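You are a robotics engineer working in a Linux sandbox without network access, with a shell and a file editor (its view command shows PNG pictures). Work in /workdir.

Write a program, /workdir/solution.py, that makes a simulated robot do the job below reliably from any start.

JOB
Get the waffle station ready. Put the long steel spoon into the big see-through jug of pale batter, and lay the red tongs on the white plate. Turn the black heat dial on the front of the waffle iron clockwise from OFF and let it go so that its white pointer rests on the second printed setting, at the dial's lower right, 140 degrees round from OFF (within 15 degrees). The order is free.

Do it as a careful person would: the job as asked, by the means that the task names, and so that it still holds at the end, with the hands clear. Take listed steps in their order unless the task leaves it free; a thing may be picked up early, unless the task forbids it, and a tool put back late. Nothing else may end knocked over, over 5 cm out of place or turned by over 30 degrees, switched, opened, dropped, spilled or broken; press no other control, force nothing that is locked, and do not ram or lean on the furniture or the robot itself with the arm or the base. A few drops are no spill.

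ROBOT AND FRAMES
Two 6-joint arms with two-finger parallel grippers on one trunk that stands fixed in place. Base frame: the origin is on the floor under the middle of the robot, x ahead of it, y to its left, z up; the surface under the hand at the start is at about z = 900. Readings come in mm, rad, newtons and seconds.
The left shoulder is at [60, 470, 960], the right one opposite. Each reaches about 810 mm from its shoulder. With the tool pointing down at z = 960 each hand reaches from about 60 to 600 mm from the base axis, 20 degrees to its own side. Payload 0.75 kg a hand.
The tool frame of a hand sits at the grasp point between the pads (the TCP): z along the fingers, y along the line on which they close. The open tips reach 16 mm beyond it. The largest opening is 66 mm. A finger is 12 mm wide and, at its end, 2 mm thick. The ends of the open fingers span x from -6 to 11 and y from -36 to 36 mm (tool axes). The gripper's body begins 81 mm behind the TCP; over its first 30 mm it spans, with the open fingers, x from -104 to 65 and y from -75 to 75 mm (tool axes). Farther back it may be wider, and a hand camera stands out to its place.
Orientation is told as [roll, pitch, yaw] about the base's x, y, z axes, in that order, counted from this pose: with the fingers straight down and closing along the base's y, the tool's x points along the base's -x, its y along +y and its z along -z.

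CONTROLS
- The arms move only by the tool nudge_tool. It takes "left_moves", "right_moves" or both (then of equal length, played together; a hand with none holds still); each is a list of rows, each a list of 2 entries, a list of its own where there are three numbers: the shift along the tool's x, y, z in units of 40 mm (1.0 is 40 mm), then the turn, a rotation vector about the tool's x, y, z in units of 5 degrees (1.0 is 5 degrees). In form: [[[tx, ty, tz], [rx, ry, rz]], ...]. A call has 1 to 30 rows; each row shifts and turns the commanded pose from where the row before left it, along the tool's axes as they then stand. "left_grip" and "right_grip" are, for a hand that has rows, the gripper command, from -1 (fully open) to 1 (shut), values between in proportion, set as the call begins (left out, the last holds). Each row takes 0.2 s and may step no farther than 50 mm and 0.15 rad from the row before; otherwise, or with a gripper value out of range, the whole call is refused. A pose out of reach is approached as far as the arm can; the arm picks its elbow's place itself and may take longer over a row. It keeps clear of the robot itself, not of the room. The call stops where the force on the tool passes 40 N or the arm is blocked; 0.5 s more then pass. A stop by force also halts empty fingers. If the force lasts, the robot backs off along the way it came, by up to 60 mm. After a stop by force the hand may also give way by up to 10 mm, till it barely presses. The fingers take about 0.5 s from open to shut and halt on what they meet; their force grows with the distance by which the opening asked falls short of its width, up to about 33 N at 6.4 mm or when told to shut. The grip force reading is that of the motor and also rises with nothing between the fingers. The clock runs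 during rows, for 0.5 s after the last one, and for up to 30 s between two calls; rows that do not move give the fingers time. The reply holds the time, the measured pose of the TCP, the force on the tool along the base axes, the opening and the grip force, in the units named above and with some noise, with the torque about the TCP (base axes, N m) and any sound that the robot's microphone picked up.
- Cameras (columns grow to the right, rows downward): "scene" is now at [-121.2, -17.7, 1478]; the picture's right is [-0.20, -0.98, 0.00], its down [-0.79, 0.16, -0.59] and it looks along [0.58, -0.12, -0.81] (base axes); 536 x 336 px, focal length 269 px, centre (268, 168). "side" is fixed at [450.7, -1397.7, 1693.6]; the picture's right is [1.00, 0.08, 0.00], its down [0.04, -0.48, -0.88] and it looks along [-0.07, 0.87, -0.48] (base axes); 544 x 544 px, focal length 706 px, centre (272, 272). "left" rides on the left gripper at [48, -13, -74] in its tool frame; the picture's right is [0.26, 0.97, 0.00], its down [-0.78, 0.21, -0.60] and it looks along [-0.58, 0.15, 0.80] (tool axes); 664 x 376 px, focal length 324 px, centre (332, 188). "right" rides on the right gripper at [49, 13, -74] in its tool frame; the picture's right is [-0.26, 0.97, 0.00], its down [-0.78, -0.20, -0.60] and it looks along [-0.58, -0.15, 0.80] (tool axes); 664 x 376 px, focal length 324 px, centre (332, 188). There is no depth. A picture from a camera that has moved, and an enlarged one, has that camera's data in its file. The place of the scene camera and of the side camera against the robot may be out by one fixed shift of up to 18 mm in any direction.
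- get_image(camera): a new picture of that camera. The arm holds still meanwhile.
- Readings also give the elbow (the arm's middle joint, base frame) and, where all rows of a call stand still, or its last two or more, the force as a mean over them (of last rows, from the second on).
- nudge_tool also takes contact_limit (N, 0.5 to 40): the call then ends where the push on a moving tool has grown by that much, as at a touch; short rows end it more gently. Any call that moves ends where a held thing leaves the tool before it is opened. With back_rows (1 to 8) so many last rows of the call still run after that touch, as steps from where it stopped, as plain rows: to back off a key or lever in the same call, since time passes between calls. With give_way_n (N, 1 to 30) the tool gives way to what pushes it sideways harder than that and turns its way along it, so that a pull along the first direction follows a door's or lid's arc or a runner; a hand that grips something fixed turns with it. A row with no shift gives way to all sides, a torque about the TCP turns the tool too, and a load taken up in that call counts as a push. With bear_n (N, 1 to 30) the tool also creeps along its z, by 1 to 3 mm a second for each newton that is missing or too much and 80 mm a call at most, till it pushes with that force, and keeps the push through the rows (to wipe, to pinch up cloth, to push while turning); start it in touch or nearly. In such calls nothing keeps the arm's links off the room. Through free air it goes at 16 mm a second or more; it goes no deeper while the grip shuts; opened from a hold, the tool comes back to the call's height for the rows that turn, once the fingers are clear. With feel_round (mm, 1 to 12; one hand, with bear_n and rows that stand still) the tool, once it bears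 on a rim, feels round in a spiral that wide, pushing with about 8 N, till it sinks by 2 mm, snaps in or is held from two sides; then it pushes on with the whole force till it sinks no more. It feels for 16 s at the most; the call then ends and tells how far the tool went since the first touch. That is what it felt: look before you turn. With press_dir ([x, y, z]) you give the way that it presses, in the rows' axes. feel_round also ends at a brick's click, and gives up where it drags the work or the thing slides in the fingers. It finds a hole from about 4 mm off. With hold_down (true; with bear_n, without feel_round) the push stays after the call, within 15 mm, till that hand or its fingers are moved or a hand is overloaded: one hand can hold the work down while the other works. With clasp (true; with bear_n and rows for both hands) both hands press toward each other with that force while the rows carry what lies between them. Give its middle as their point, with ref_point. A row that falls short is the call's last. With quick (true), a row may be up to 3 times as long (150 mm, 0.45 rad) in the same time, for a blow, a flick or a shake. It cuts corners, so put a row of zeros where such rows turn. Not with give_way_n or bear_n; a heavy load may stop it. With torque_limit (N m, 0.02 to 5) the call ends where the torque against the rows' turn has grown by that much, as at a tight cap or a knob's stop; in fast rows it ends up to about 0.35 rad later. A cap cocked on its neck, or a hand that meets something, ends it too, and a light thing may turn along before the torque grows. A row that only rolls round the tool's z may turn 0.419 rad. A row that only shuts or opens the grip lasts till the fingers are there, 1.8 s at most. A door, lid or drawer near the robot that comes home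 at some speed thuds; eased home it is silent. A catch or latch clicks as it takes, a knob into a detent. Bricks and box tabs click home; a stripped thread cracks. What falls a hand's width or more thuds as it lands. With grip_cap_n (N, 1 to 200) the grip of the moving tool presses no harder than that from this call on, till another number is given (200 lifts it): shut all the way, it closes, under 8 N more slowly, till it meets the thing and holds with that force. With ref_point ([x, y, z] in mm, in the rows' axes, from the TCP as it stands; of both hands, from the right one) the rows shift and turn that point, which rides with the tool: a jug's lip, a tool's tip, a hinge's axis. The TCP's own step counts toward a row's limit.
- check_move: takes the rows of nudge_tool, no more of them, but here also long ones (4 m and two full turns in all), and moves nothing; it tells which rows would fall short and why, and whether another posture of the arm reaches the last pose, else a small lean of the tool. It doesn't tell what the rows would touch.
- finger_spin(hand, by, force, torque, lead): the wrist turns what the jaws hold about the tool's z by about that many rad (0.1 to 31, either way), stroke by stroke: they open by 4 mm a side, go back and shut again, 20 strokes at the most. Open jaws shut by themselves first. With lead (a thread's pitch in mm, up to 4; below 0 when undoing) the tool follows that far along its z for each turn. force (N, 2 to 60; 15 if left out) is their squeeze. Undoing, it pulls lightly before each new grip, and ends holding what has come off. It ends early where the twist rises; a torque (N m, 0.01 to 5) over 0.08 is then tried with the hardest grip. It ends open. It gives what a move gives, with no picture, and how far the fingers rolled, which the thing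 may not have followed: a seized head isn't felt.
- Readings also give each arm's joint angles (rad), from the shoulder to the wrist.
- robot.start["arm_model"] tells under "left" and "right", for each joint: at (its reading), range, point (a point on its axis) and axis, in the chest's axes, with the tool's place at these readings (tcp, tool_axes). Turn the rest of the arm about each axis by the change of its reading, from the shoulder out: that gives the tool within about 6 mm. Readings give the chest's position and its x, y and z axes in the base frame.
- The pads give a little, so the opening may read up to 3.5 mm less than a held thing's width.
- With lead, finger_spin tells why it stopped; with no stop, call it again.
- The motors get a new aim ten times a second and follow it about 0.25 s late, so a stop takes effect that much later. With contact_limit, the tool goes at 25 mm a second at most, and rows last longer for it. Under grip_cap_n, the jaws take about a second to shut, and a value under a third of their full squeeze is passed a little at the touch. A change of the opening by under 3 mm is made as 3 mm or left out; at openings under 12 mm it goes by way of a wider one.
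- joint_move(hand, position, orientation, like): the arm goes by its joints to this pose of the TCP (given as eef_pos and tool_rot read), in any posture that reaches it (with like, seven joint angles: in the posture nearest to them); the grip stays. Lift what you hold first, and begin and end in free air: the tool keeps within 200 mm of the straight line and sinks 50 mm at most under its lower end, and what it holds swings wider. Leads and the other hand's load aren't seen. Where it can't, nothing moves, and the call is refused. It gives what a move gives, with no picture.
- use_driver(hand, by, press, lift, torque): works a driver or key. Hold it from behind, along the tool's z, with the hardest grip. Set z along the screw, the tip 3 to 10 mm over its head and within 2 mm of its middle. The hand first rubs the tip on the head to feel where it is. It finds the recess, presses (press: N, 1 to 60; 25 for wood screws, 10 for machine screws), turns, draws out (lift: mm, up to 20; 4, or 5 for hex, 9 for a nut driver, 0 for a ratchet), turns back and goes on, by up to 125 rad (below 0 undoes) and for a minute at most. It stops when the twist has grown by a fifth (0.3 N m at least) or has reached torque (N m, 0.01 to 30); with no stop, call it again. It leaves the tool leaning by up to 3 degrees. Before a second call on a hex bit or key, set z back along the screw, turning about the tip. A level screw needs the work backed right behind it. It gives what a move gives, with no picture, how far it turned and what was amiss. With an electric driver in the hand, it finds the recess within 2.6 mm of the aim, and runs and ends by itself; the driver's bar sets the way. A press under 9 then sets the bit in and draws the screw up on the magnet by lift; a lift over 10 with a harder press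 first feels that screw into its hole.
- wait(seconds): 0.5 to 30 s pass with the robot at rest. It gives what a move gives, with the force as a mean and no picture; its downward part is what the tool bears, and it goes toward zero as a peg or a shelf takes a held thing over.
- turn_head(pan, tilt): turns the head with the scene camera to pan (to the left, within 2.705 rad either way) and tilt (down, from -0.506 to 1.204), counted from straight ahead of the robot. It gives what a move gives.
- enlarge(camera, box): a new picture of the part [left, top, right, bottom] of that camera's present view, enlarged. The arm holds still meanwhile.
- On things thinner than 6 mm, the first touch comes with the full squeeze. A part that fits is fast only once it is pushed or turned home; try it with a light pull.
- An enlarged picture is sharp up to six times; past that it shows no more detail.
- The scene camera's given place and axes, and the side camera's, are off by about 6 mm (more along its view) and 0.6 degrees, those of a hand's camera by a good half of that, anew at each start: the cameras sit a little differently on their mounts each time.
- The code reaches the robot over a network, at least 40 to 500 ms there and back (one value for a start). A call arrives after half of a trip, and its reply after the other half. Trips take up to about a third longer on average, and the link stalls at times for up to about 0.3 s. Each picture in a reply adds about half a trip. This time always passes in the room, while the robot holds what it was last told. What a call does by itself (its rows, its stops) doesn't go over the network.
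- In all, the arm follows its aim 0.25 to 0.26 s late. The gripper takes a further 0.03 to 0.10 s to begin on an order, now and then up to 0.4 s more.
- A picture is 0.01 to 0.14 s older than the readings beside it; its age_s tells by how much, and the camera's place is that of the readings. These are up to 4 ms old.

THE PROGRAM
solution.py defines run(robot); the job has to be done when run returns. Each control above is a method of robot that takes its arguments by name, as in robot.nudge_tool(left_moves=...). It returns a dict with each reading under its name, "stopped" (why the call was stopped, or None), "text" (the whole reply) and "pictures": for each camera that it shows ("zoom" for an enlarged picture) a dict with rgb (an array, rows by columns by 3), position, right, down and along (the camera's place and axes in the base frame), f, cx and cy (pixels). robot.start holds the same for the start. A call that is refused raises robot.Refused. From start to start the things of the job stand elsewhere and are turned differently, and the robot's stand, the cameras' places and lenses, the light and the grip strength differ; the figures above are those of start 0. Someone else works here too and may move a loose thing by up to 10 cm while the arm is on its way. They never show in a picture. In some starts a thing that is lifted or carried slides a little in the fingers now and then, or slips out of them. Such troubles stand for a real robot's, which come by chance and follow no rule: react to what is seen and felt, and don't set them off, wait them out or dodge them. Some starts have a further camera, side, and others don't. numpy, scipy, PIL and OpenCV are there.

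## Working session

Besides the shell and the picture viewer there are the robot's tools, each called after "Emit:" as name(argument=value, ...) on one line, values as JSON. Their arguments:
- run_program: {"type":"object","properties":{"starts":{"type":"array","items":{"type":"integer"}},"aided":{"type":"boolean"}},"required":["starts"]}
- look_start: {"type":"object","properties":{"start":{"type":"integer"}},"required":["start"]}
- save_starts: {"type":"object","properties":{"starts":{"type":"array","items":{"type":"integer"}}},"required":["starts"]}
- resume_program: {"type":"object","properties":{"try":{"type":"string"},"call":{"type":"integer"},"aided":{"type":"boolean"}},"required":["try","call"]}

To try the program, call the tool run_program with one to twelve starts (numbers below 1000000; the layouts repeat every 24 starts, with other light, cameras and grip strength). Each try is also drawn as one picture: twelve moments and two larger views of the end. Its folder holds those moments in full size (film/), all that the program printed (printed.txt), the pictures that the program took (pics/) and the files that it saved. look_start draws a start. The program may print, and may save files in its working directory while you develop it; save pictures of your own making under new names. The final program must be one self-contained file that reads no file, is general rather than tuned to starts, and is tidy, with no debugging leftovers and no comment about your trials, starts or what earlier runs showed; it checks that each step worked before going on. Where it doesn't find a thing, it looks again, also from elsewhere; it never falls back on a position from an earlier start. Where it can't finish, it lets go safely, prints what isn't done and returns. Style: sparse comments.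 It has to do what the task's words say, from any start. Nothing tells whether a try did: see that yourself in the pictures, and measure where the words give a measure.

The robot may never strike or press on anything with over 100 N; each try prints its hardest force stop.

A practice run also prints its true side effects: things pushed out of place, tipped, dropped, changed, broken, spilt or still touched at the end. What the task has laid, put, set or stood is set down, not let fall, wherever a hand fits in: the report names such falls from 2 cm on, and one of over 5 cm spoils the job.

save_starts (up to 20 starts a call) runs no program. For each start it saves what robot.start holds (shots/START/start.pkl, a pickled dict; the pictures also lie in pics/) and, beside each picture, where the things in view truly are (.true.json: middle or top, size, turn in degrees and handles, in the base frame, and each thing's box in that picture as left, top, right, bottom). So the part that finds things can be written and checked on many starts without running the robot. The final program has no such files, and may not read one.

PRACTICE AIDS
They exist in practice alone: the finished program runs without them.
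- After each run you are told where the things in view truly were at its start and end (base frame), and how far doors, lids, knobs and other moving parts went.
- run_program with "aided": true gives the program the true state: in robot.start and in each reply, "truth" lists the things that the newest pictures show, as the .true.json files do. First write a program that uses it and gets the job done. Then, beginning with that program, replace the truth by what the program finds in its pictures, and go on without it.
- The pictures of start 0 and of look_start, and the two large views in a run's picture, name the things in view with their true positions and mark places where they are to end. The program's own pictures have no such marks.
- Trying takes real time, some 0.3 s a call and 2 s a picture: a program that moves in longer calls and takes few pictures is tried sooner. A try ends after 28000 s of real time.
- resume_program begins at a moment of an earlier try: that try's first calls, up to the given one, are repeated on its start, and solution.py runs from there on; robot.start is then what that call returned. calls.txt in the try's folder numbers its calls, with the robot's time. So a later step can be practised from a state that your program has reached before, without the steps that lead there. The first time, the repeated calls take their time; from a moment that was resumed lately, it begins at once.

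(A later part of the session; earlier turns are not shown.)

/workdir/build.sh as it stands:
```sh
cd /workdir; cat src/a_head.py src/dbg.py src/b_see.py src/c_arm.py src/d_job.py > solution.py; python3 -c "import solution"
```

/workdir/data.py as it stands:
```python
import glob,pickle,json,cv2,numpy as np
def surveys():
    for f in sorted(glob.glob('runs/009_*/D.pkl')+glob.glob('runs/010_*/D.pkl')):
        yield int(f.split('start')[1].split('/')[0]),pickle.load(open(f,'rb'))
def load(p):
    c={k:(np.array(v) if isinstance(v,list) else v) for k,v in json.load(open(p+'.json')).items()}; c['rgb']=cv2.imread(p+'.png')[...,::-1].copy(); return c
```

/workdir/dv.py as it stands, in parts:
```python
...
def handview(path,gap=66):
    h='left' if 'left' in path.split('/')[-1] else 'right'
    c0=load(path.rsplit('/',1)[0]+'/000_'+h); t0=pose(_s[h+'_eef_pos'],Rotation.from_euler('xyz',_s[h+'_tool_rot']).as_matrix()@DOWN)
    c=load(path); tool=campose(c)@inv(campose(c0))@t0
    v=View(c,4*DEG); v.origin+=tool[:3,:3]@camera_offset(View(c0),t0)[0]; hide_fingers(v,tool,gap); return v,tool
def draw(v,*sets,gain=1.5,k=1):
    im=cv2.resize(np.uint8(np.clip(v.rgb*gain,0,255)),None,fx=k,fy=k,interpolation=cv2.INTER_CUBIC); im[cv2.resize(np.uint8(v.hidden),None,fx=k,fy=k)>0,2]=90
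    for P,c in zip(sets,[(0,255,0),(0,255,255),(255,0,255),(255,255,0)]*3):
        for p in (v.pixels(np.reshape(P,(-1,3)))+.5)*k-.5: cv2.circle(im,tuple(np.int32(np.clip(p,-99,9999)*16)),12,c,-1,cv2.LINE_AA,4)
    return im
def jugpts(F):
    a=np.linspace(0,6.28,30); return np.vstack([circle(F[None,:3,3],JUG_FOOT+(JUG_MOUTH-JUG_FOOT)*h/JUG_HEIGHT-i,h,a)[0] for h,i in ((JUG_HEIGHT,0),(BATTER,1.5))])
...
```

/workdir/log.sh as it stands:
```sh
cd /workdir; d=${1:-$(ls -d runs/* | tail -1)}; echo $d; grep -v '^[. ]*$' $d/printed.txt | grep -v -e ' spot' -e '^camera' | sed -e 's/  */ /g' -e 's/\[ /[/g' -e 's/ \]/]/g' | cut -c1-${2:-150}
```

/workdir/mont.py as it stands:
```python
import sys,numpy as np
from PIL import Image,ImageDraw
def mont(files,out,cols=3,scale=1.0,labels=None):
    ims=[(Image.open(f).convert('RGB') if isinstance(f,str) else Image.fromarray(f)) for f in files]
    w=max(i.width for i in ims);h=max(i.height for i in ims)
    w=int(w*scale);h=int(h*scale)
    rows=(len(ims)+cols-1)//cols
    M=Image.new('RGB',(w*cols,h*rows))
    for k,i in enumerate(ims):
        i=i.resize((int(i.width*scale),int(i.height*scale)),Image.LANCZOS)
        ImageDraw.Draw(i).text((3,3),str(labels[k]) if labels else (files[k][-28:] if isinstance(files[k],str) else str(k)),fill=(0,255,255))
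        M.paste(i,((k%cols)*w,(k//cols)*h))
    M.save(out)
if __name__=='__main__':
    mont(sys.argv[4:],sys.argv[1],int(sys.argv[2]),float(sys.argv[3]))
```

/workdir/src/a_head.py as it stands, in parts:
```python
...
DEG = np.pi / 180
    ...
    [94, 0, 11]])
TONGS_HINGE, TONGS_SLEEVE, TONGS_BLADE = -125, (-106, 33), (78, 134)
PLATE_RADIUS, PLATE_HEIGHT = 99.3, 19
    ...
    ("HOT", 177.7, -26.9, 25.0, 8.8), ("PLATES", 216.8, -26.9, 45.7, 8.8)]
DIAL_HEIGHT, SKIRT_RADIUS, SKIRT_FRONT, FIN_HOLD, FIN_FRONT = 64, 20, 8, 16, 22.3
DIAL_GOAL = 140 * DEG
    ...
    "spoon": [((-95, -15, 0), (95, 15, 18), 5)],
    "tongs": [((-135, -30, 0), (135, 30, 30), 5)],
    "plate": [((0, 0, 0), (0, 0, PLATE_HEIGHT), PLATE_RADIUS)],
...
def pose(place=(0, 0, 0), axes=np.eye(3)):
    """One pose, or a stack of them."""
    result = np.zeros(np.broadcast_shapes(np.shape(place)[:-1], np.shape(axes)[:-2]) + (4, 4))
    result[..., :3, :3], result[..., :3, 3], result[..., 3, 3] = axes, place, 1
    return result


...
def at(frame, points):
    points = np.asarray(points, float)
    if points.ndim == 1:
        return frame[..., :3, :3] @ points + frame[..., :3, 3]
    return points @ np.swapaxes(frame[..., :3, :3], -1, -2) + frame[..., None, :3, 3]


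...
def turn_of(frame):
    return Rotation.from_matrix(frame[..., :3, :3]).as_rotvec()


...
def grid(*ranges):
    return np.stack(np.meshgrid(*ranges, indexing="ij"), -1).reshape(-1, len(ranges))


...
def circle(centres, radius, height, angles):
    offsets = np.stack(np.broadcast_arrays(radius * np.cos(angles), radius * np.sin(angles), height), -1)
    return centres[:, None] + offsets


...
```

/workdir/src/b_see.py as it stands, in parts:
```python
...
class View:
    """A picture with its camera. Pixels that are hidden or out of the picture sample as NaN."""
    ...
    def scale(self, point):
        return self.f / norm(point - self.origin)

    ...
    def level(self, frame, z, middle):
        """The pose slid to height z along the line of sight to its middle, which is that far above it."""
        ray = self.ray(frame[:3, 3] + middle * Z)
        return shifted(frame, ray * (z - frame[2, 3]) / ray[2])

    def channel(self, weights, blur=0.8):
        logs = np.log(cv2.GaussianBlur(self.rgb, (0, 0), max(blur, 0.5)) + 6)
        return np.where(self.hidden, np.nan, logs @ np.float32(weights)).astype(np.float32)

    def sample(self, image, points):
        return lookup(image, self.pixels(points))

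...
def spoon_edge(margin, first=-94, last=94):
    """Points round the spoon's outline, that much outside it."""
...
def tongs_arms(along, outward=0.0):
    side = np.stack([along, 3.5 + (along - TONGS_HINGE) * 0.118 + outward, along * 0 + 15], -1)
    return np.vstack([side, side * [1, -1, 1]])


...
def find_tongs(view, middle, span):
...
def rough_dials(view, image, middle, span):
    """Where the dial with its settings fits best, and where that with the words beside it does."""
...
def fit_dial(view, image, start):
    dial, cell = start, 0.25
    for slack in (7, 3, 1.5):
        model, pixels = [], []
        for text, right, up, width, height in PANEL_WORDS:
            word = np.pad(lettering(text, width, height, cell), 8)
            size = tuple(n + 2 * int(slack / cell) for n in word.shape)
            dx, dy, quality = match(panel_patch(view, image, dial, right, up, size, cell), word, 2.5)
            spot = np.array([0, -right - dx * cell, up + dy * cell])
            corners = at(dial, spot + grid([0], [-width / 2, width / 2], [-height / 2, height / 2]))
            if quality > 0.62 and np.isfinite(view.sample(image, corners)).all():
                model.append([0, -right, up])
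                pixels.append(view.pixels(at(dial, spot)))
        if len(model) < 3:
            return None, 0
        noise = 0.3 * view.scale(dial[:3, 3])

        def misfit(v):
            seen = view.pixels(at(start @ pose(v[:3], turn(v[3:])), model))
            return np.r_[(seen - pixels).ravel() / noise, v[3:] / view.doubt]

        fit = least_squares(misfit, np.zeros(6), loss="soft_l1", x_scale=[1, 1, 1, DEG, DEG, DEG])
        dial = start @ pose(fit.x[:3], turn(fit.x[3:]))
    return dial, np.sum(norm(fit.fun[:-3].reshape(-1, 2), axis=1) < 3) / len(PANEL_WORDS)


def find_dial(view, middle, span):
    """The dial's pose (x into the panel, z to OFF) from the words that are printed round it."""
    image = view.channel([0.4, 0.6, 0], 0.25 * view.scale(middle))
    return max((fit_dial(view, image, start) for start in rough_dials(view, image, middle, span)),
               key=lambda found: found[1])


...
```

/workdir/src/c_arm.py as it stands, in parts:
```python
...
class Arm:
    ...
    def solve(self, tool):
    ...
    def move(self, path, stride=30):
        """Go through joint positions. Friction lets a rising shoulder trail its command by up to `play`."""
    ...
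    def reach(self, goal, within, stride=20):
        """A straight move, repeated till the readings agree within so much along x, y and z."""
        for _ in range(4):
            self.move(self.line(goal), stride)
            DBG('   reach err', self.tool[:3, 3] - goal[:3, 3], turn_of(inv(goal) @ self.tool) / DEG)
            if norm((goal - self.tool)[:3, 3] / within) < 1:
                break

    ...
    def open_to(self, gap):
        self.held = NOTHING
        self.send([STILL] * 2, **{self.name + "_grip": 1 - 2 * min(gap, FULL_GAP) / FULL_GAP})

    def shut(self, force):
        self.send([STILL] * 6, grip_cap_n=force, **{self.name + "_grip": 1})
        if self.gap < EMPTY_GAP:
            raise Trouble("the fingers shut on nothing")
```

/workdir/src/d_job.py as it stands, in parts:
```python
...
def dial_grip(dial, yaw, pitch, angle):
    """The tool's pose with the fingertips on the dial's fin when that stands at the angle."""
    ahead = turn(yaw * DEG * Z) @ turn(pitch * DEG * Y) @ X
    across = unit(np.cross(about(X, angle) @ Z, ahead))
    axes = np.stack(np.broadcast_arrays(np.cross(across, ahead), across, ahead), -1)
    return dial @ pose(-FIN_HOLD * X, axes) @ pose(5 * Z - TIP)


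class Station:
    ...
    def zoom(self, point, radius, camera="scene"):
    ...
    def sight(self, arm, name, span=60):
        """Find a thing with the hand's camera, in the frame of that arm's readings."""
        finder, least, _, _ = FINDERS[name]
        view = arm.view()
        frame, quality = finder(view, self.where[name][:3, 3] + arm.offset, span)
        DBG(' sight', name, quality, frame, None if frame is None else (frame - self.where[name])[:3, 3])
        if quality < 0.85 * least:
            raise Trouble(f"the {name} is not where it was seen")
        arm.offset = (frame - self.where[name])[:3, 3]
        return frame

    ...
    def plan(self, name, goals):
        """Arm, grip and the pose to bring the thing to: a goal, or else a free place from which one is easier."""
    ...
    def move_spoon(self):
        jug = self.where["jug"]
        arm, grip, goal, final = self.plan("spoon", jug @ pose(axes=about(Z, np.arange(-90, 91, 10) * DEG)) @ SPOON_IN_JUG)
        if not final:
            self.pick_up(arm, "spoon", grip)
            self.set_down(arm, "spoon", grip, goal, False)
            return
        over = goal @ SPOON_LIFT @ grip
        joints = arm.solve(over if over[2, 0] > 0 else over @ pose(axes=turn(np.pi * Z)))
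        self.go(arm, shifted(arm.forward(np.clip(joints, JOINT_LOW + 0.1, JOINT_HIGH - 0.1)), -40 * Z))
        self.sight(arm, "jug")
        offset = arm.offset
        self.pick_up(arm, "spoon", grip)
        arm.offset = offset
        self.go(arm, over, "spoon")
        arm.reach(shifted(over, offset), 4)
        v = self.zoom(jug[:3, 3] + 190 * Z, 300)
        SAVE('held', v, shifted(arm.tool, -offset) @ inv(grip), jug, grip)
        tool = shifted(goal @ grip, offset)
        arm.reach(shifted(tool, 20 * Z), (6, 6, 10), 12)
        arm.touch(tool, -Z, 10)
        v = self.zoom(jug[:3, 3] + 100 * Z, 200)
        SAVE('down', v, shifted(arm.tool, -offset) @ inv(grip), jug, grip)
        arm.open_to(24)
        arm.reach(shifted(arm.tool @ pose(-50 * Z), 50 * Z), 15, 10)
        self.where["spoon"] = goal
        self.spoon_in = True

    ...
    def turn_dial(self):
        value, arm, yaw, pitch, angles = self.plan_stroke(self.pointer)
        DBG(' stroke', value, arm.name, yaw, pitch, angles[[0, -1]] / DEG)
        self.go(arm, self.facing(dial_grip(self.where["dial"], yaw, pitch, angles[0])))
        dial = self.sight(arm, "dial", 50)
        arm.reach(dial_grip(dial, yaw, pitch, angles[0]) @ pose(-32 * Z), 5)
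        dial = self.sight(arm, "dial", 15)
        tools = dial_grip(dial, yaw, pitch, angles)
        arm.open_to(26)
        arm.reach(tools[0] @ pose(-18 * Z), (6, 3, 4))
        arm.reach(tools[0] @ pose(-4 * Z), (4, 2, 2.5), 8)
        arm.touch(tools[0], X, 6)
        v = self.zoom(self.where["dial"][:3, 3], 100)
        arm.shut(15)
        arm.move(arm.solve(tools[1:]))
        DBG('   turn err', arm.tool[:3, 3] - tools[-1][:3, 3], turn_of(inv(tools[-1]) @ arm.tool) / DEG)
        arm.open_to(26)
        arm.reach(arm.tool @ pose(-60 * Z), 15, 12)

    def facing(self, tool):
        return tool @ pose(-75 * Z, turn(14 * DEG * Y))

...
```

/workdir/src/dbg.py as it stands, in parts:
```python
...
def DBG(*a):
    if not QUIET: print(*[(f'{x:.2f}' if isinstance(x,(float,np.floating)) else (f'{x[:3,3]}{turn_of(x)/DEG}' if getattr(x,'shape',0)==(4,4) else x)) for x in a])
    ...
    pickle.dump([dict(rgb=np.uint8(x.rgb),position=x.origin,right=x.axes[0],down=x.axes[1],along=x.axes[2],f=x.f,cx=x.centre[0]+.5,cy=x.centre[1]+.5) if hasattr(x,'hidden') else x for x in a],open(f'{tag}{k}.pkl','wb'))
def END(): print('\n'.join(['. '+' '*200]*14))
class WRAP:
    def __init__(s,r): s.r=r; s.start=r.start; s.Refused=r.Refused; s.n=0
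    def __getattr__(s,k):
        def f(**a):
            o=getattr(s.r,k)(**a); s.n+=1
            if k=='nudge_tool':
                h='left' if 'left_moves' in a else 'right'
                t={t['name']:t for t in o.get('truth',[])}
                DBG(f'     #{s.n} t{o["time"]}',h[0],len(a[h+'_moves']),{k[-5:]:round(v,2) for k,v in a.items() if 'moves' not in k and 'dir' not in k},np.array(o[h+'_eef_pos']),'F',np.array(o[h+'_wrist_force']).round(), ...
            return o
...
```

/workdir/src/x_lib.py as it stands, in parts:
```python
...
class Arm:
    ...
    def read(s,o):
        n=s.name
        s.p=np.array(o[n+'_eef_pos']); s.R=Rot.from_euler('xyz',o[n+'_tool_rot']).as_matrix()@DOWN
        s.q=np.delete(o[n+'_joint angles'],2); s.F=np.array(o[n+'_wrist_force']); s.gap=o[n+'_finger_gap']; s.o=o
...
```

```bash
bash /workdir/log.sh | grep -v travel | tail -n +12
```

```text
 reach err [2.2 3.8 -0.4] [-0.2 0. -0.3]
 #20 t27.8 r 1 {} [315.8 -59.6 955.7] F [12. 18. 2.] gap 65.90 0.10 0.00
 reach err [0.7 0.6 -5.5] [0.3 0.6 0.]
 #21 t29.4 r 4 {'ear_n': 5} [316. -59.7 948.3] F [9. 15. 3.] gap 65.90 0.00 0.00
 #22 t30.9 r 4 {'ear_n': 5} [316.2 -59.9 940.1] F [7. 13. 4.] gap 65.90 0.00 0.00
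 #23 t32.5 r 4 {'ear_n': 5} [316.5 -59.7 933.1] F [5. 7. 4.] gap 65.90 0.00 0.00
 #24 t34.0 r 4 {'ear_n': 5} [316.8 -59.4 927.] F [2. 2. 6.] gap 65.90 0.10 0.00
 #25 t35.5 r 4 {'ear_n': 5} [316.9 -59.5 915.8] F [2. 4. 6.] gap 65.90 0.10 0.00
 #26 t37.1 r 4 {'ear_n': 5} [317.2 -59.6 915.5] F [4. 6. 13.] gap 65.90 0.00 0.00
 touch [2.1 0.6 -17.7]
 #27 t39.4 r 6 {'cap_n': 200, '_grip': 1} [319.7 -60.9 915.6] F [1. -2. 9.] gap 11.90 24.20 0.00
 #28 t42.4 r 11 {} [313.3 -62.4 994.9] F [1. -1. -9.] gap 11.90 24.60 0.00
 reach err [-1.8 -2.2 -8.3] [0.3 0.6 0.]
 #29 t46.6 r 16 {} [284.6 -251.2 1067.8] F [10. 10. 6.] gap 11.90 23.50 0.00
 sight plate 0.79 [341.7 -317.1 901.3][0. 0. 0.] [8.1 -5.2 1.3]
 #31 t49.4 r 8 {} [332.7 -301.7 958.7] F [-0. -1. 4.] gap 11.90 24.20 0.00
 reach err [-0.5 0.6 -1.6] [-0.4 0.3 0.3]
 #32 t51.0 r 4 {'ear_n': 5} [333.1 -301.9 950.9] F [1. 0. 5.] gap 11.90 24.90 0.00
 #33 t52.5 r 4 {'ear_n': 5} [333.6 -301.8 942.6] F [1. 1. 6.] gap 11.90 23.60 0.00
 #34 t54.0 r 4 {'ear_n': 5} [333.7 -301.5 935.5] F [1. 0. 6.] gap 11.90 23.50 0.00
 #35 t55.6 r 4 {'ear_n': 5} [333.8 -301.6 931.9] F [3. 1. 9.] gap 11.90 23.50 0.00
 #36 t57.1 r 4 {'ear_n': 5} [333.9 -301.6 931.9] F [2. 1. 11.] gap 11.90 24.20 0.00
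 touch [0.7 0.7 -3.4]
 #37 t58.5 r 2 {'_grip': np.float64(0.09)} [333.8 -301.7 931.7] F [-0. -0. 5.] gap 31.10 3.20 0.00
 #38 t59.8 r 2 {'_grip': np.float64(-0.45)} [333.7 -301.8 931.] F [-1. -1. 4.] gap 48.10 0.00 0.00
 #39 t61.2 r 2 {'_grip': np.float64(-1.0)} [332.9 -302. 929.3] F [4. 3. 4.] gap 65.90 0.00 0.00
 #40 t63.3 r 7 {} [329.6 -304. 998.4] F [-1. 0. -9.] gap 65.90 0.10 0.00
 reach err [-3.3 -2. -0.9] [0.3 0. 0.1]
 #41 t66.2 r 10 {} [239.3 -557.9 1167.1] F [1. 0. -8.] gap 65.90 0.10 0.00
pointer -0.38 [1.5 0.4] 1.15
 stroke 0.42 left 0 29 [-0.4 140.]
 #47 t76.2 l 23 {} [437.7 40.3 999.9] F [-9. 17. -3.] gap 65.90 0.00 0.00
 sight dial 0.45 [542. 21.7 975.][1.6 -4.1 -1.5] [8.4 -15.2 11.]
 #49 t78.6 l 4 {} [490.8 22.2 996.9] F [-10. 18. 0.] gap 65.90 0.00 0.00
 reach err [2.5 -0.4 2.1] [0.2 -0. 0.1]
 sight dial 0.45 [539.2 18.1 974.4][1.6 -1.2 -1.8] [5.6 -18.9 10.4]
 #51 t80.5 l 2 {'_grip': 0.21} [491.3 21.5 997.2] F [-8. 13. 1.] gap 25.90 0.10 0.00
 #52 t81.5 l 1 {} [498.1 18.9 990.3] F [-12. 19. -1.] gap 25.90 0.10 0.00
 reach err [-0.9 -0. -0.] [-0.3 -0.3 0.]
 #53 t82.7 l 2 {} [510.8 18.6 982.3] F [-13. 18. -1.] gap 25.90 0.00 0.00
 reach err [-0.6 -0.1 -1.5] [0. 0.1 0.1]
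 #54 t84.2 l 4 {'ear_n': 5} [513.4 15.5 982.] F [-26. 28. 1.] gap 27.50 3.90 0.00
 #55 t85.7 l 4 {'ear_n': 5} [513.2 15.3 982.] F [-13. 10. 3.] gap 27.00 2.40 0.10
 touch [-1.7 -3.4 0.1]
 #57 t93.3 l 6 {'cap_n': 15, '_grip': 1} [513.3 17.5 981.4] F [-16. 16. 4.] gap 10.80 14.10 0.30
 #58 t98.8 l 21 {} [507.7 12.7 971.4] F [-17. 10. -1.] gap 11.60 13.70 140.00
 turn err [-4.7 -4.1 -5.9] [0.6 -1. -1.]
 #59 t100.3 l 2 {'_grip': 0.21} [506.4 12.1 969.7] F [-18. 10. 0.] gap 22.40 0.10 147.90
 #60 t102.5 l 7 {} [465.8 17.5 1009.1] F [12. -20. -1.] gap 25.40 0.00 150.20
 reach err [11.7 4.2 10.1] [-1.7 1.3 0.3]
 #61 t103.8 l 3 {} [454.3 14.5 1000.2] F [4. -4. 1.] gap 25.40 0.20 150.20
 reach err [0.2 1.2 1.2] [-0.2 -0. 0.]
 #62 t110.9 l 30 {} [232. 559. 1170.5] F [2. -1. -9.] gap 25.40 0.10 150.20
 #63 t112.2 l 2 {'_grip': -1.0} [231.4 558.2 1171.2] F [2. -1. -9.] gap 65.60 0.00 150.20
pointer 151.50 [0.8 1.1] 1.07
 stroke 0.60 left 0 24 [331.5 320.]
 #69 t122.7 l 25 {} [447.2 24.7 1006.6] F [-9. 16. -2.] gap 65.60 0.00 150.20
 sight dial 0.36 [540.8 20.4 973.8][1.6 -2.9 -0.7] [7.3 -16.6 9.8]
 #71 t125.2 l 4 {} [484.5 17.6 986.6] F [-10. 18. 0.] gap 65.60 0.00 150.20
 reach err [-1.1 -4.5 -4.4] [0.6 0.6 0.4]
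 #72 t126.1 l 1 {} [485.9 20.7 987.] F [-3. 5. -6.] gap 65.60 0.10 150.20
 reach err [0.3 -1.4 -4.] [-0.2 -0.2 0.2]
 sight dial 0.27 [538.3 17.3 973.6][1.5 -2.2 -0.4] [4.8 -19.7 9.6]
TROUBLE the dial is not where it was seen
 #74 t133.4 l 27 {} [232.4 556.7 1170.4] F [1. -1. -9.] gap 65.60 0.00 150.20
pointer 151.50 [0.6 1.1] 1.07
 stroke 0.60 left 0 24 [331.5 320.]
 #80 t143.7 l 25 {} [445.7 24.4 1008.4] F [-9. 16. -2.] gap 65.60 0.00 150.20
 sight dial 0.36 [540.9 20.3 973.4][1.6 -2.5 -0.8] [7.2 -16.7 9.4]
 #82 t146.1 l 4 {} [487.1 17.8 991.7] F [-9. 18. -0.] gap 65.60 0.00 150.20
 reach err [1.3 -4.2 0.8] [0.3 0.4 -0.]
 sight dial 0.27 [538.3 17.8 973.7][1.3 -1.6 -0.4] [4.7 -19.2 9.7]
TROUBLE the dial is not where it was seen
 #84 t153.0 l 27 {} [231.8 559.1 1168.9] F [1. -1. -8.] gap 65.60 0.10 150.20
pointer 154.50 [0.8 1.1] 1.08
 plan spoon left 1 0.93 0.99 [557.3 298.2 992.][-95.8 16.9 131.8]
 #90 t163.3 l 27 {} [534.8 288.4 1205.7] F [1. -2. 7.] gap 65.60 0.00 150.20
 sight jug 0.66 [540.5 300.4 905.4][0. 0. 0.] [5.3 -5.9 5.4]
 #92 t170.9 l 30 {} [352.7 245.3 1188.2] F [-1. 4. -10.] gap 65.60 0.00 150.20
 #93 t175.3 l 18 {} [310.9 188.1 1051.4] F [2. -2. 6.] gap 65.60 0.00 150.20
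 sight spoon 0.90 [341.4 201.8 903.4][0. 0. 44.7] [20.1 -11.6 3.4]
 #95 t178.7 l 6 {} [308.4 169.7 949.] F [2. -4. 6.] gap 65.60 0.10 150.20
 reach err [0.6 1.2 -4.2] [0.5 -0.1 -0.1]
 near [336.4 198.8 903.4][0. 0. 44.5] 0.87 0.62
 #97 t181.2 l 2 {'_grip': 0.03} [307.8 170.5 946.] F [-2. 6. 2.] gap 31.60 0.10 150.20
 #98 t182.2 l 1 {} [304.8 164.1 931.9] F [2. -2. 5.] gap 31.60 0.10 150.20
 reach err [2.1 -1.5 -1.3] [0.4 0.1 -0.1]
 #99 t183.7 l 4 {'ear_n': 5} [304.2 164. 922.1] F [1. -3. 6.] gap 31.60 0.10 150.20
 #100 t185.2 l 4 {'ear_n': 5} [304.5 163.5 919.4] F [-1. -4. 14.] gap 30.50 0.10 150.20
 #101 t186.8 l 4 {'ear_n': 5} [304.3 163.5 919.4] F [-3. 2. 8.] gap 30.80 0.00 150.20
 touch [1.6 -2.1 2.2]
 #102 t188.9 l 6 {'cap_n': 200, '_grip': 1} [305.2 161.7 919.2] F [1. -3. 6.] gap 9.70 23.10 150.20
 #103 t191.1 l 7 {} [299.6 170. 983.4] F [-0. 2. -10.] gap 9.70 24.10 150.20
 reach err [-3.1 4.4 -3.8] [0.7 -0.2 0.3]
 #104 t198.1 l 30 {} [537.2 304.1 1248.] F [16. -8. 12.] gap 9.70 24.10 150.20
 #105 t199.0 l 1 {} [537.8 304.4 1231.6] F [17. -6. 11.] gap 9.70 23.80 150.20
 #106 t199.9 l 1 {} [539.1 302.3 1227.4] F [15. -4. 10.] gap 9.70 24.00 150.20
 reach err [1.2 1. 1.8] [-0.1 -0.5 -0.2]
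 #108 t204.4 l 17 {} [563.8 291.3 1066.6] F [3. 0. 6.] gap 9.70 24.10 150.20
 reach err [-0.2 -0.5 0.] [0. -0. -0.1]
 #109 t206.0 l 4 {'ear_n': 5} [563.3 291.2 1054.3] F [3. -0. 6.] gap 9.70 23.80 150.20
 #110 t207.6 l 4 {'ear_n': 5} [562.9 291.2 1042.8] F [3. -1. 8.] gap 9.70 23.90 150.20
 #111 t209.1 l 4 {'ear_n': 5} [565.1 290.4 1038.3] F [8. -2. 12.] gap 9.50 24.60 150.20
 #112 t210.6 l 4 {'ear_n': 5} [565.2 290.3 1038.1] F [7. -3. 12.] gap 9.50 24.20 150.20
 touch [1.2 -1.5 -8.5]
 #114 t212.3 l 2 {'_grip': 0.27} [564.5 291.5 1032.3] F [1. 0. 5.] gap 24.60 0.00 150.20
 #115 t215.8 l 14 {} [532.3 301.3 1115.6] F [0. 1. -9.] gap 24.60 0.00 150.20
 reach err [-2.5 -0.8 -5.5] [0.1 0.7 -0.1]
 #116 t219.2 l 12 {} [241.1 560.6 1175.2] F [10. 3. 9.] gap 24.60 0.00 150.20
 #117 t220.7 l 2 {'_grip': -1.0} [238.7 560.9 1175.1] F [10. 2. 11.] gap 65.90 0.10 150.20
pointer 150.38 [0.6 1.] 1.08
```

View /workdir/runs/016_start13/film.png

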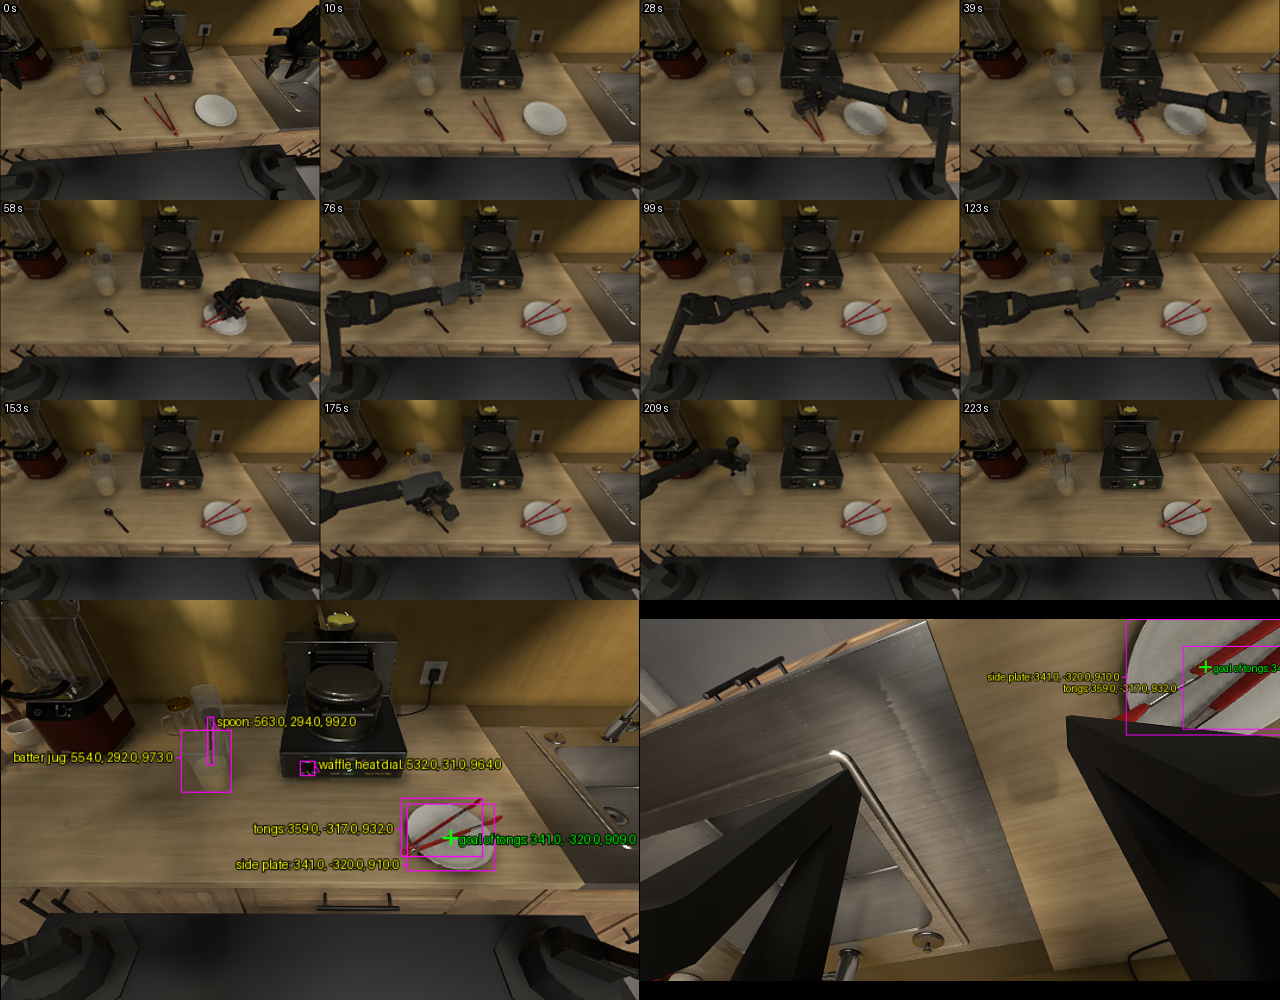

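```bash
cd /workdir && cat > t13.py <<'E'
from dv import *
d='runs/016_start13/'
ims=[]
for n in ('held0','down0'):
    c,F,J,g=pickle.load(open(d+n+'.pkl','rb')); v=View(c); ims.append(draw(v,at(F,spoon_edge(3))[::3],jugpts(J)[::2]))
c,J=pickle.load(open(d+'end0.pkl','rb')); ims.append(draw(View(c)))
fs=sorted(glob.glob(d+'pics/*_left.png')); fr=sorted(glob.glob(d+'pics/*_right.png')); fz=sorted(glob.glob(d+'pics/*_zoom.png'))
z=[f for f in fz if f>fs[2]][0]
for f in [fr[3],fs[1],fs[2],z,fs[3],fs[4]]: ims.append(draw(View(load(f[:-4]))))
mont(ims,'v/a.png',3,0.85)
E
python3 t13.py
```

```text
(no output)
```

View /workdir/v/a.png

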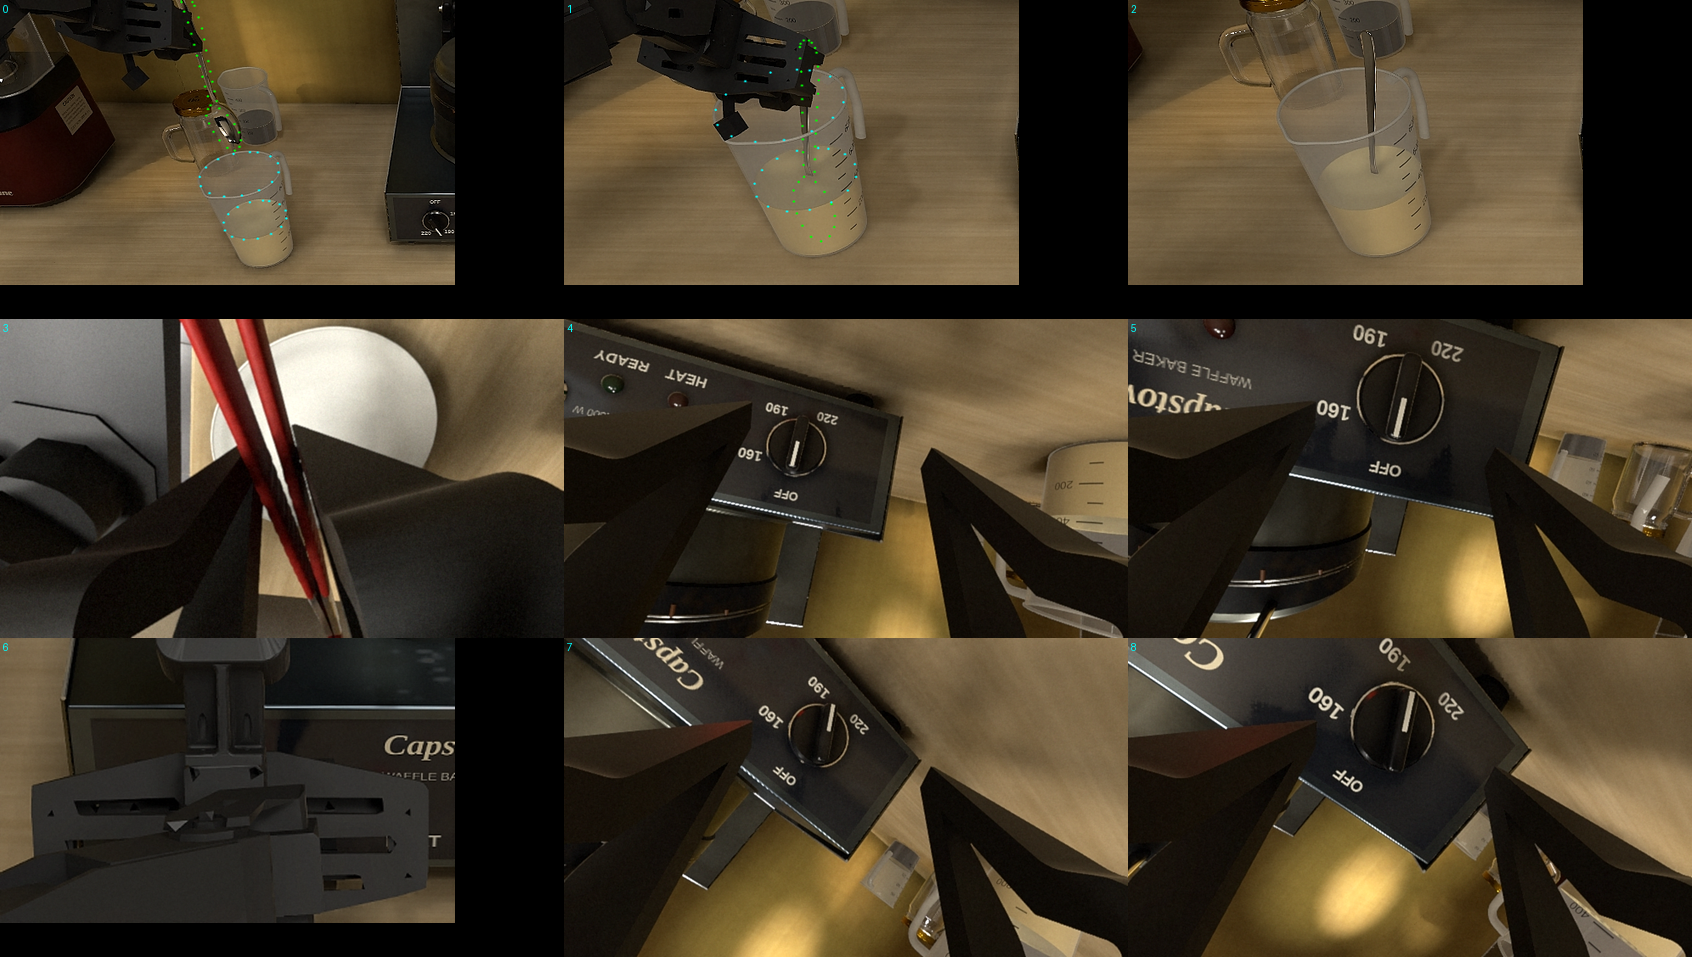

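```bash
cd /workdir && cat > t13.py <<'E'
from dv import *
from data import surveys
d='runs/016_start13/'
m0=S.match
def m(p,t,b):
    r=m0(p,t,b)
    if b==2.5: L.append(r)
    return r
S.match=m
for f in sorted(glob.glob(d+'pics/*_left.png'))[1:5]:
    v,t=handview(f[:-4]); im=v.channel([0.4,0.6,0],0.25*v.scale(np.array([540,19,974.]))); L=[]
    st=next(rough_dials(v,im,np.array([540,19,974.]),15)); r=fit_dial(v,im,st); DBG(st,*r)
    for k in range(0,len(L),11): print('  ',[(round(a/4,1),round(b/4,1),round(q,2)) for a,b,q in L[k:k+8]])
A=[]
for i,D in surveys():
    v=View(D['tongs']); t=D['truth']['tongs']; F,q=find_tongs(v,np.r_[t['centre'][:2],900],50)
    dz=find_dial(View(D['panel']),np.array(D['truth']['waffle heat dial']['pivot']),50)[0][2,3]-964
    F=v.level(F,900+dz,15); P=at(F,grid(np.arange(-160,160,.4),np.arange(-60,60,.4),[15]).reshape(800,300,3))
    A.append(np.stack([v.sample(v.rgb[...,c].copy(),P) for c in range(3)],-1).transpose(1,0,2))
A=np.uint8(np.clip(np.nanmedian(A,0)*1.5,0,255)).copy()
for p in tongs_arms(np.r_[TONGS_SLEEVE,TONGS_BLADE]): cv2.circle(A,(int((p[0]+160)/.4),int((p[1]+60)/.4)),2,(0,255,0),-1)
mont([A],'v/a.png',1,1.5)
E
python3 t13.py
```

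```text
[540.4  21.  974. ][0. 0. 0.] [542.9  20.7 974.5][ 1.6 -2.4 -1.5] 0.45
   [(1.2, 0.2, 0.91), (-4.8, -0.2, 0.66), (-0.8, 1.0, 0.82), (-0.5, 2.5, 0.93), (-1.5, -1.0, 0.93), (-1.0, -2.5, 0.92), (-7.0, 6.8, 0.02), (6.0, 4.8, 0.02)]
   [(0.2, 0.0, 0.94), (-0.2, 0.2, 0.56), (0.2, 0.0, 0.82), (-0.2, 0.0, 0.95), (-0.2, 0.0, 0.95), (0.2, 0.0, 0.94), (-3.0, 2.8, 0.02), (-3.0, 2.8, 0.02)]
   [(0.0, 0.0, 0.93), (-0.2, 0.2, 0.56), (0.0, 0.0, 0.81), (-0.2, 0.0, 0.95), (-0.2, 0.0, 0.95), (0.0, 0.2, 0.95), (-1.5, 1.2, 0.02), (-1.5, 1.2, 0.02)]
[541.3  17.  973. ][0. 0. 0.] [539.1  17.2 974. ][ 1.6 -1.6 -1.7] 0.45
   [(0.5, 1.5, 0.93), (0.5, 0.2, 0.87), (-0.5, 0.0, 0.91), (-1.2, 1.5, 0.95), (7.0, 2.8, 0.01), (-7.0, 6.8, 0.01), (3.0, -1.5, 0.9), (4.0, -2.0, 0.89)]
   [(-0.2, -0.2, 0.95), (-0.2, 0.0, 0.87), (0.0, 0.2, 0.91), (0.0, 0.0, 0.96), (-3.0, 2.8, 0.01), (-3.0, 2.8, 0.01), (0.0, 0.0, 0.94), (-0.2, 0.0, 0.94)]
   [(0.0, -0.2, 0.95), (-0.2, 0.0, 0.86), (0.2, 0.0, 0.91), (-0.2, 0.0, 0.96), (-1.5, 1.2, 0.01), (-1.5, 1.2, 0.01), (0.2, 0.0, 0.94), (0.0, 0.0, 0.94)]
[539.6  20.  973. ][0. 0. 0.] [541.3  19.3 973.8][ 1.6 -2.7 -0.7] 0.36
   [(1.5, 0.8, 0.92), (1.0, 0.2, 0.91), (0.0, 1.2, 0.86), (0.5, 2.8, 0.92), (1.0, 6.8, 0.01), (-7.0, 6.8, 0.01), (1.2, -1.5, 0.77), (4.0, -4.8, 0.02)]
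   [(0.0, -0.2, 0.93), (0.0, 0.0, 0.91), (0.2, 0.0, 0.86), (0.0, 0.2, 0.94), (-3.0, 2.8, 0.01), (-3.0, 2.8, 0.01), (0.2, -0.2, 0.77), (3.0, 1.2, 0.02)]
   [(0.0, 0.0, 0.93), (0.0, 0.0, 0.91), (0.0, 0.0, 0.86), (-0.2, 0.0, 0.94), (-1.5, 1.2, 0.01), (-1.5, 1.2, 0.01), (0.2, -0.2, 0.77), (1.5, -0.8, 0.02)]
[541.6  18.  973. ][0. 0. 0.] [538.6  16.2 973.8][ 1.2 -1.8 -0.3] 0.27
   [(1.5, 1.8, 0.92), (2.0, 0.2, 0.93), (1.2, -0.5, 0.93), (0.5, 0.8, 0.95), (-7.0, 6.8, 0.01), (-7.0, 6.8, 0.01), (-7.0, 3.8, 0.12), (6.0, 3.8, 0.02)]
   [(0.0, 0.0, 0.95), (0.0, 0.0, 0.93), (0.2, -0.2, 0.92), (0.0, 0.0, 0.96), (-3.0, 2.8, 0.01), (-3.0, 2.8, 0.01), (3.0, -2.8, 0.02), (-3.0, 2.8, 0.02)]
   [(0.0, 0.0, 0.95), (0.0, 0.0, 0.93), (0.2, -0.2, 0.92), (0.0, 0.0, 0.96), (-1.5, 1.2, 0.01), (-1.5, 1.2, 0.01), (1.5, -1.2, 0.01), (-1.5, 1.2, 0.02)]
```

View /workdir/v/a.png

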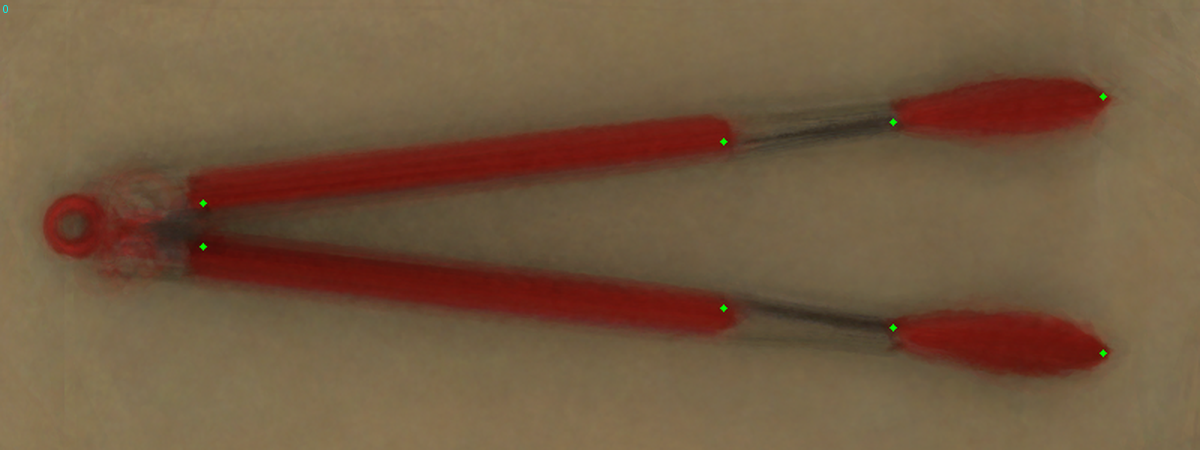

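```bash
cd /workdir && python3 - <<'E'
s=open('src/a_head.py').read()
s=s.replace("TONGS_HINGE, TONGS_SLEEVE, TONGS_BLADE = -125, (-106, 33), (78, 134)","TONGS_SLEEVE, TONGS_BLADE = (-109, 35), (79, 135)").replace("((-135, -30, 0), (135, 30, 30), 5)","((-145, -30, 0), (135, 30, 30), 5)").replace("64, 20, 8, 16, 22.3","64, 20, 8, 17.5, 22.3")
open('src/a_head.py','w').write(s)
s=open('src/b_see.py').read()
s=s.replace("3.5 + (along - TONGS_HINGE) * 0.118","19.6 + 0.104 * along").replace("spot + grid([0], [-width / 2, width / 2], [-height / 2, height / 2])","spot + 0.35 * grid([0], [-width, width], [-height, height])")
open('src/b_see.py','w').write(s)
s=open('src/d_job.py').read()
a=s.index("        arm.reach(dial_grip(dial, yaw, pitch, angles[0]) @ pose(-32 * Z), 5)"); b=s.index("    def facing")
s=s[:a]+'''        arm.reach(dial_grip(dial, yaw, pitch, angles[0]) @ pose([6, 0, -32]), 6)
        dial = self.sight(arm, "dial", 15)
        tools = dial_grip(dial, yaw, pitch, angles)
        arm.open_to(22)
        arm.reach(tools[0] @ pose(-18 * Z), (6, 3, 4))
        arm.reach(tools[0], 2.2, 8)
        arm.shut(12)
        arm.move(arm.solve(tools[1:]))
        DBG('   turn err', arm.tool[:3, 3] - tools[-1][:3, 3], turn_of(inv(tools[-1]) @ arm.tool) / DEG)
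        arm.open_to(arm.gap + 8)
        arm.reach(arm.tool @ pose(-60 * Z), 25, 12)

'''+s[b:]
s=s.replace("if quality < 0.85 * least:","if quality < 0.75 * least:")
s=s.replace("v = self.zoom(jug[:3, 3] + 190 * Z, 300)","v = self.zoom(jug[:3, 3] + 230 * Z, 190)")
open('src/d_job.py','w').write(s)
s=open('src/dbg.py').read()
s=s.replace("round(v,2) for","round(float(v),2) for").replace("def END(): print('\\n'.join(['. '+' '*200]*14))","def END(): print(' '*3000+'.')")
open('src/dbg.py','w').write(s)
E
bash build.sh; cat > sum.sh <<'E'
cd /workdir; p=${2:-$(ls runs | tail -1 | cut -c1-3)}
for d in runs/${p}_*; do echo "== $d"; grep -v '^[. ]*$' $d/printed.txt | grep -E "${1:-TROUBLE|touch|turn err|sight|stopped|heard|Error|near|stroke|plan}" | sed -e 's/  */ /g' -e 's/\[ /[/g' -e 's/ \]/]/g' -e 's/\(sight [a-z]* [0-9.]*\) \[[^]]*\]\[[^]]*\]/\1/' -e 's/near \[[^]]*\]\[[^]]*\]/near/' -e 's/\(plan.*\) \[.*/\1/' | cut -c1-170 | tr '\n' ';'; echo; done
E
```

```text
(no output)
```

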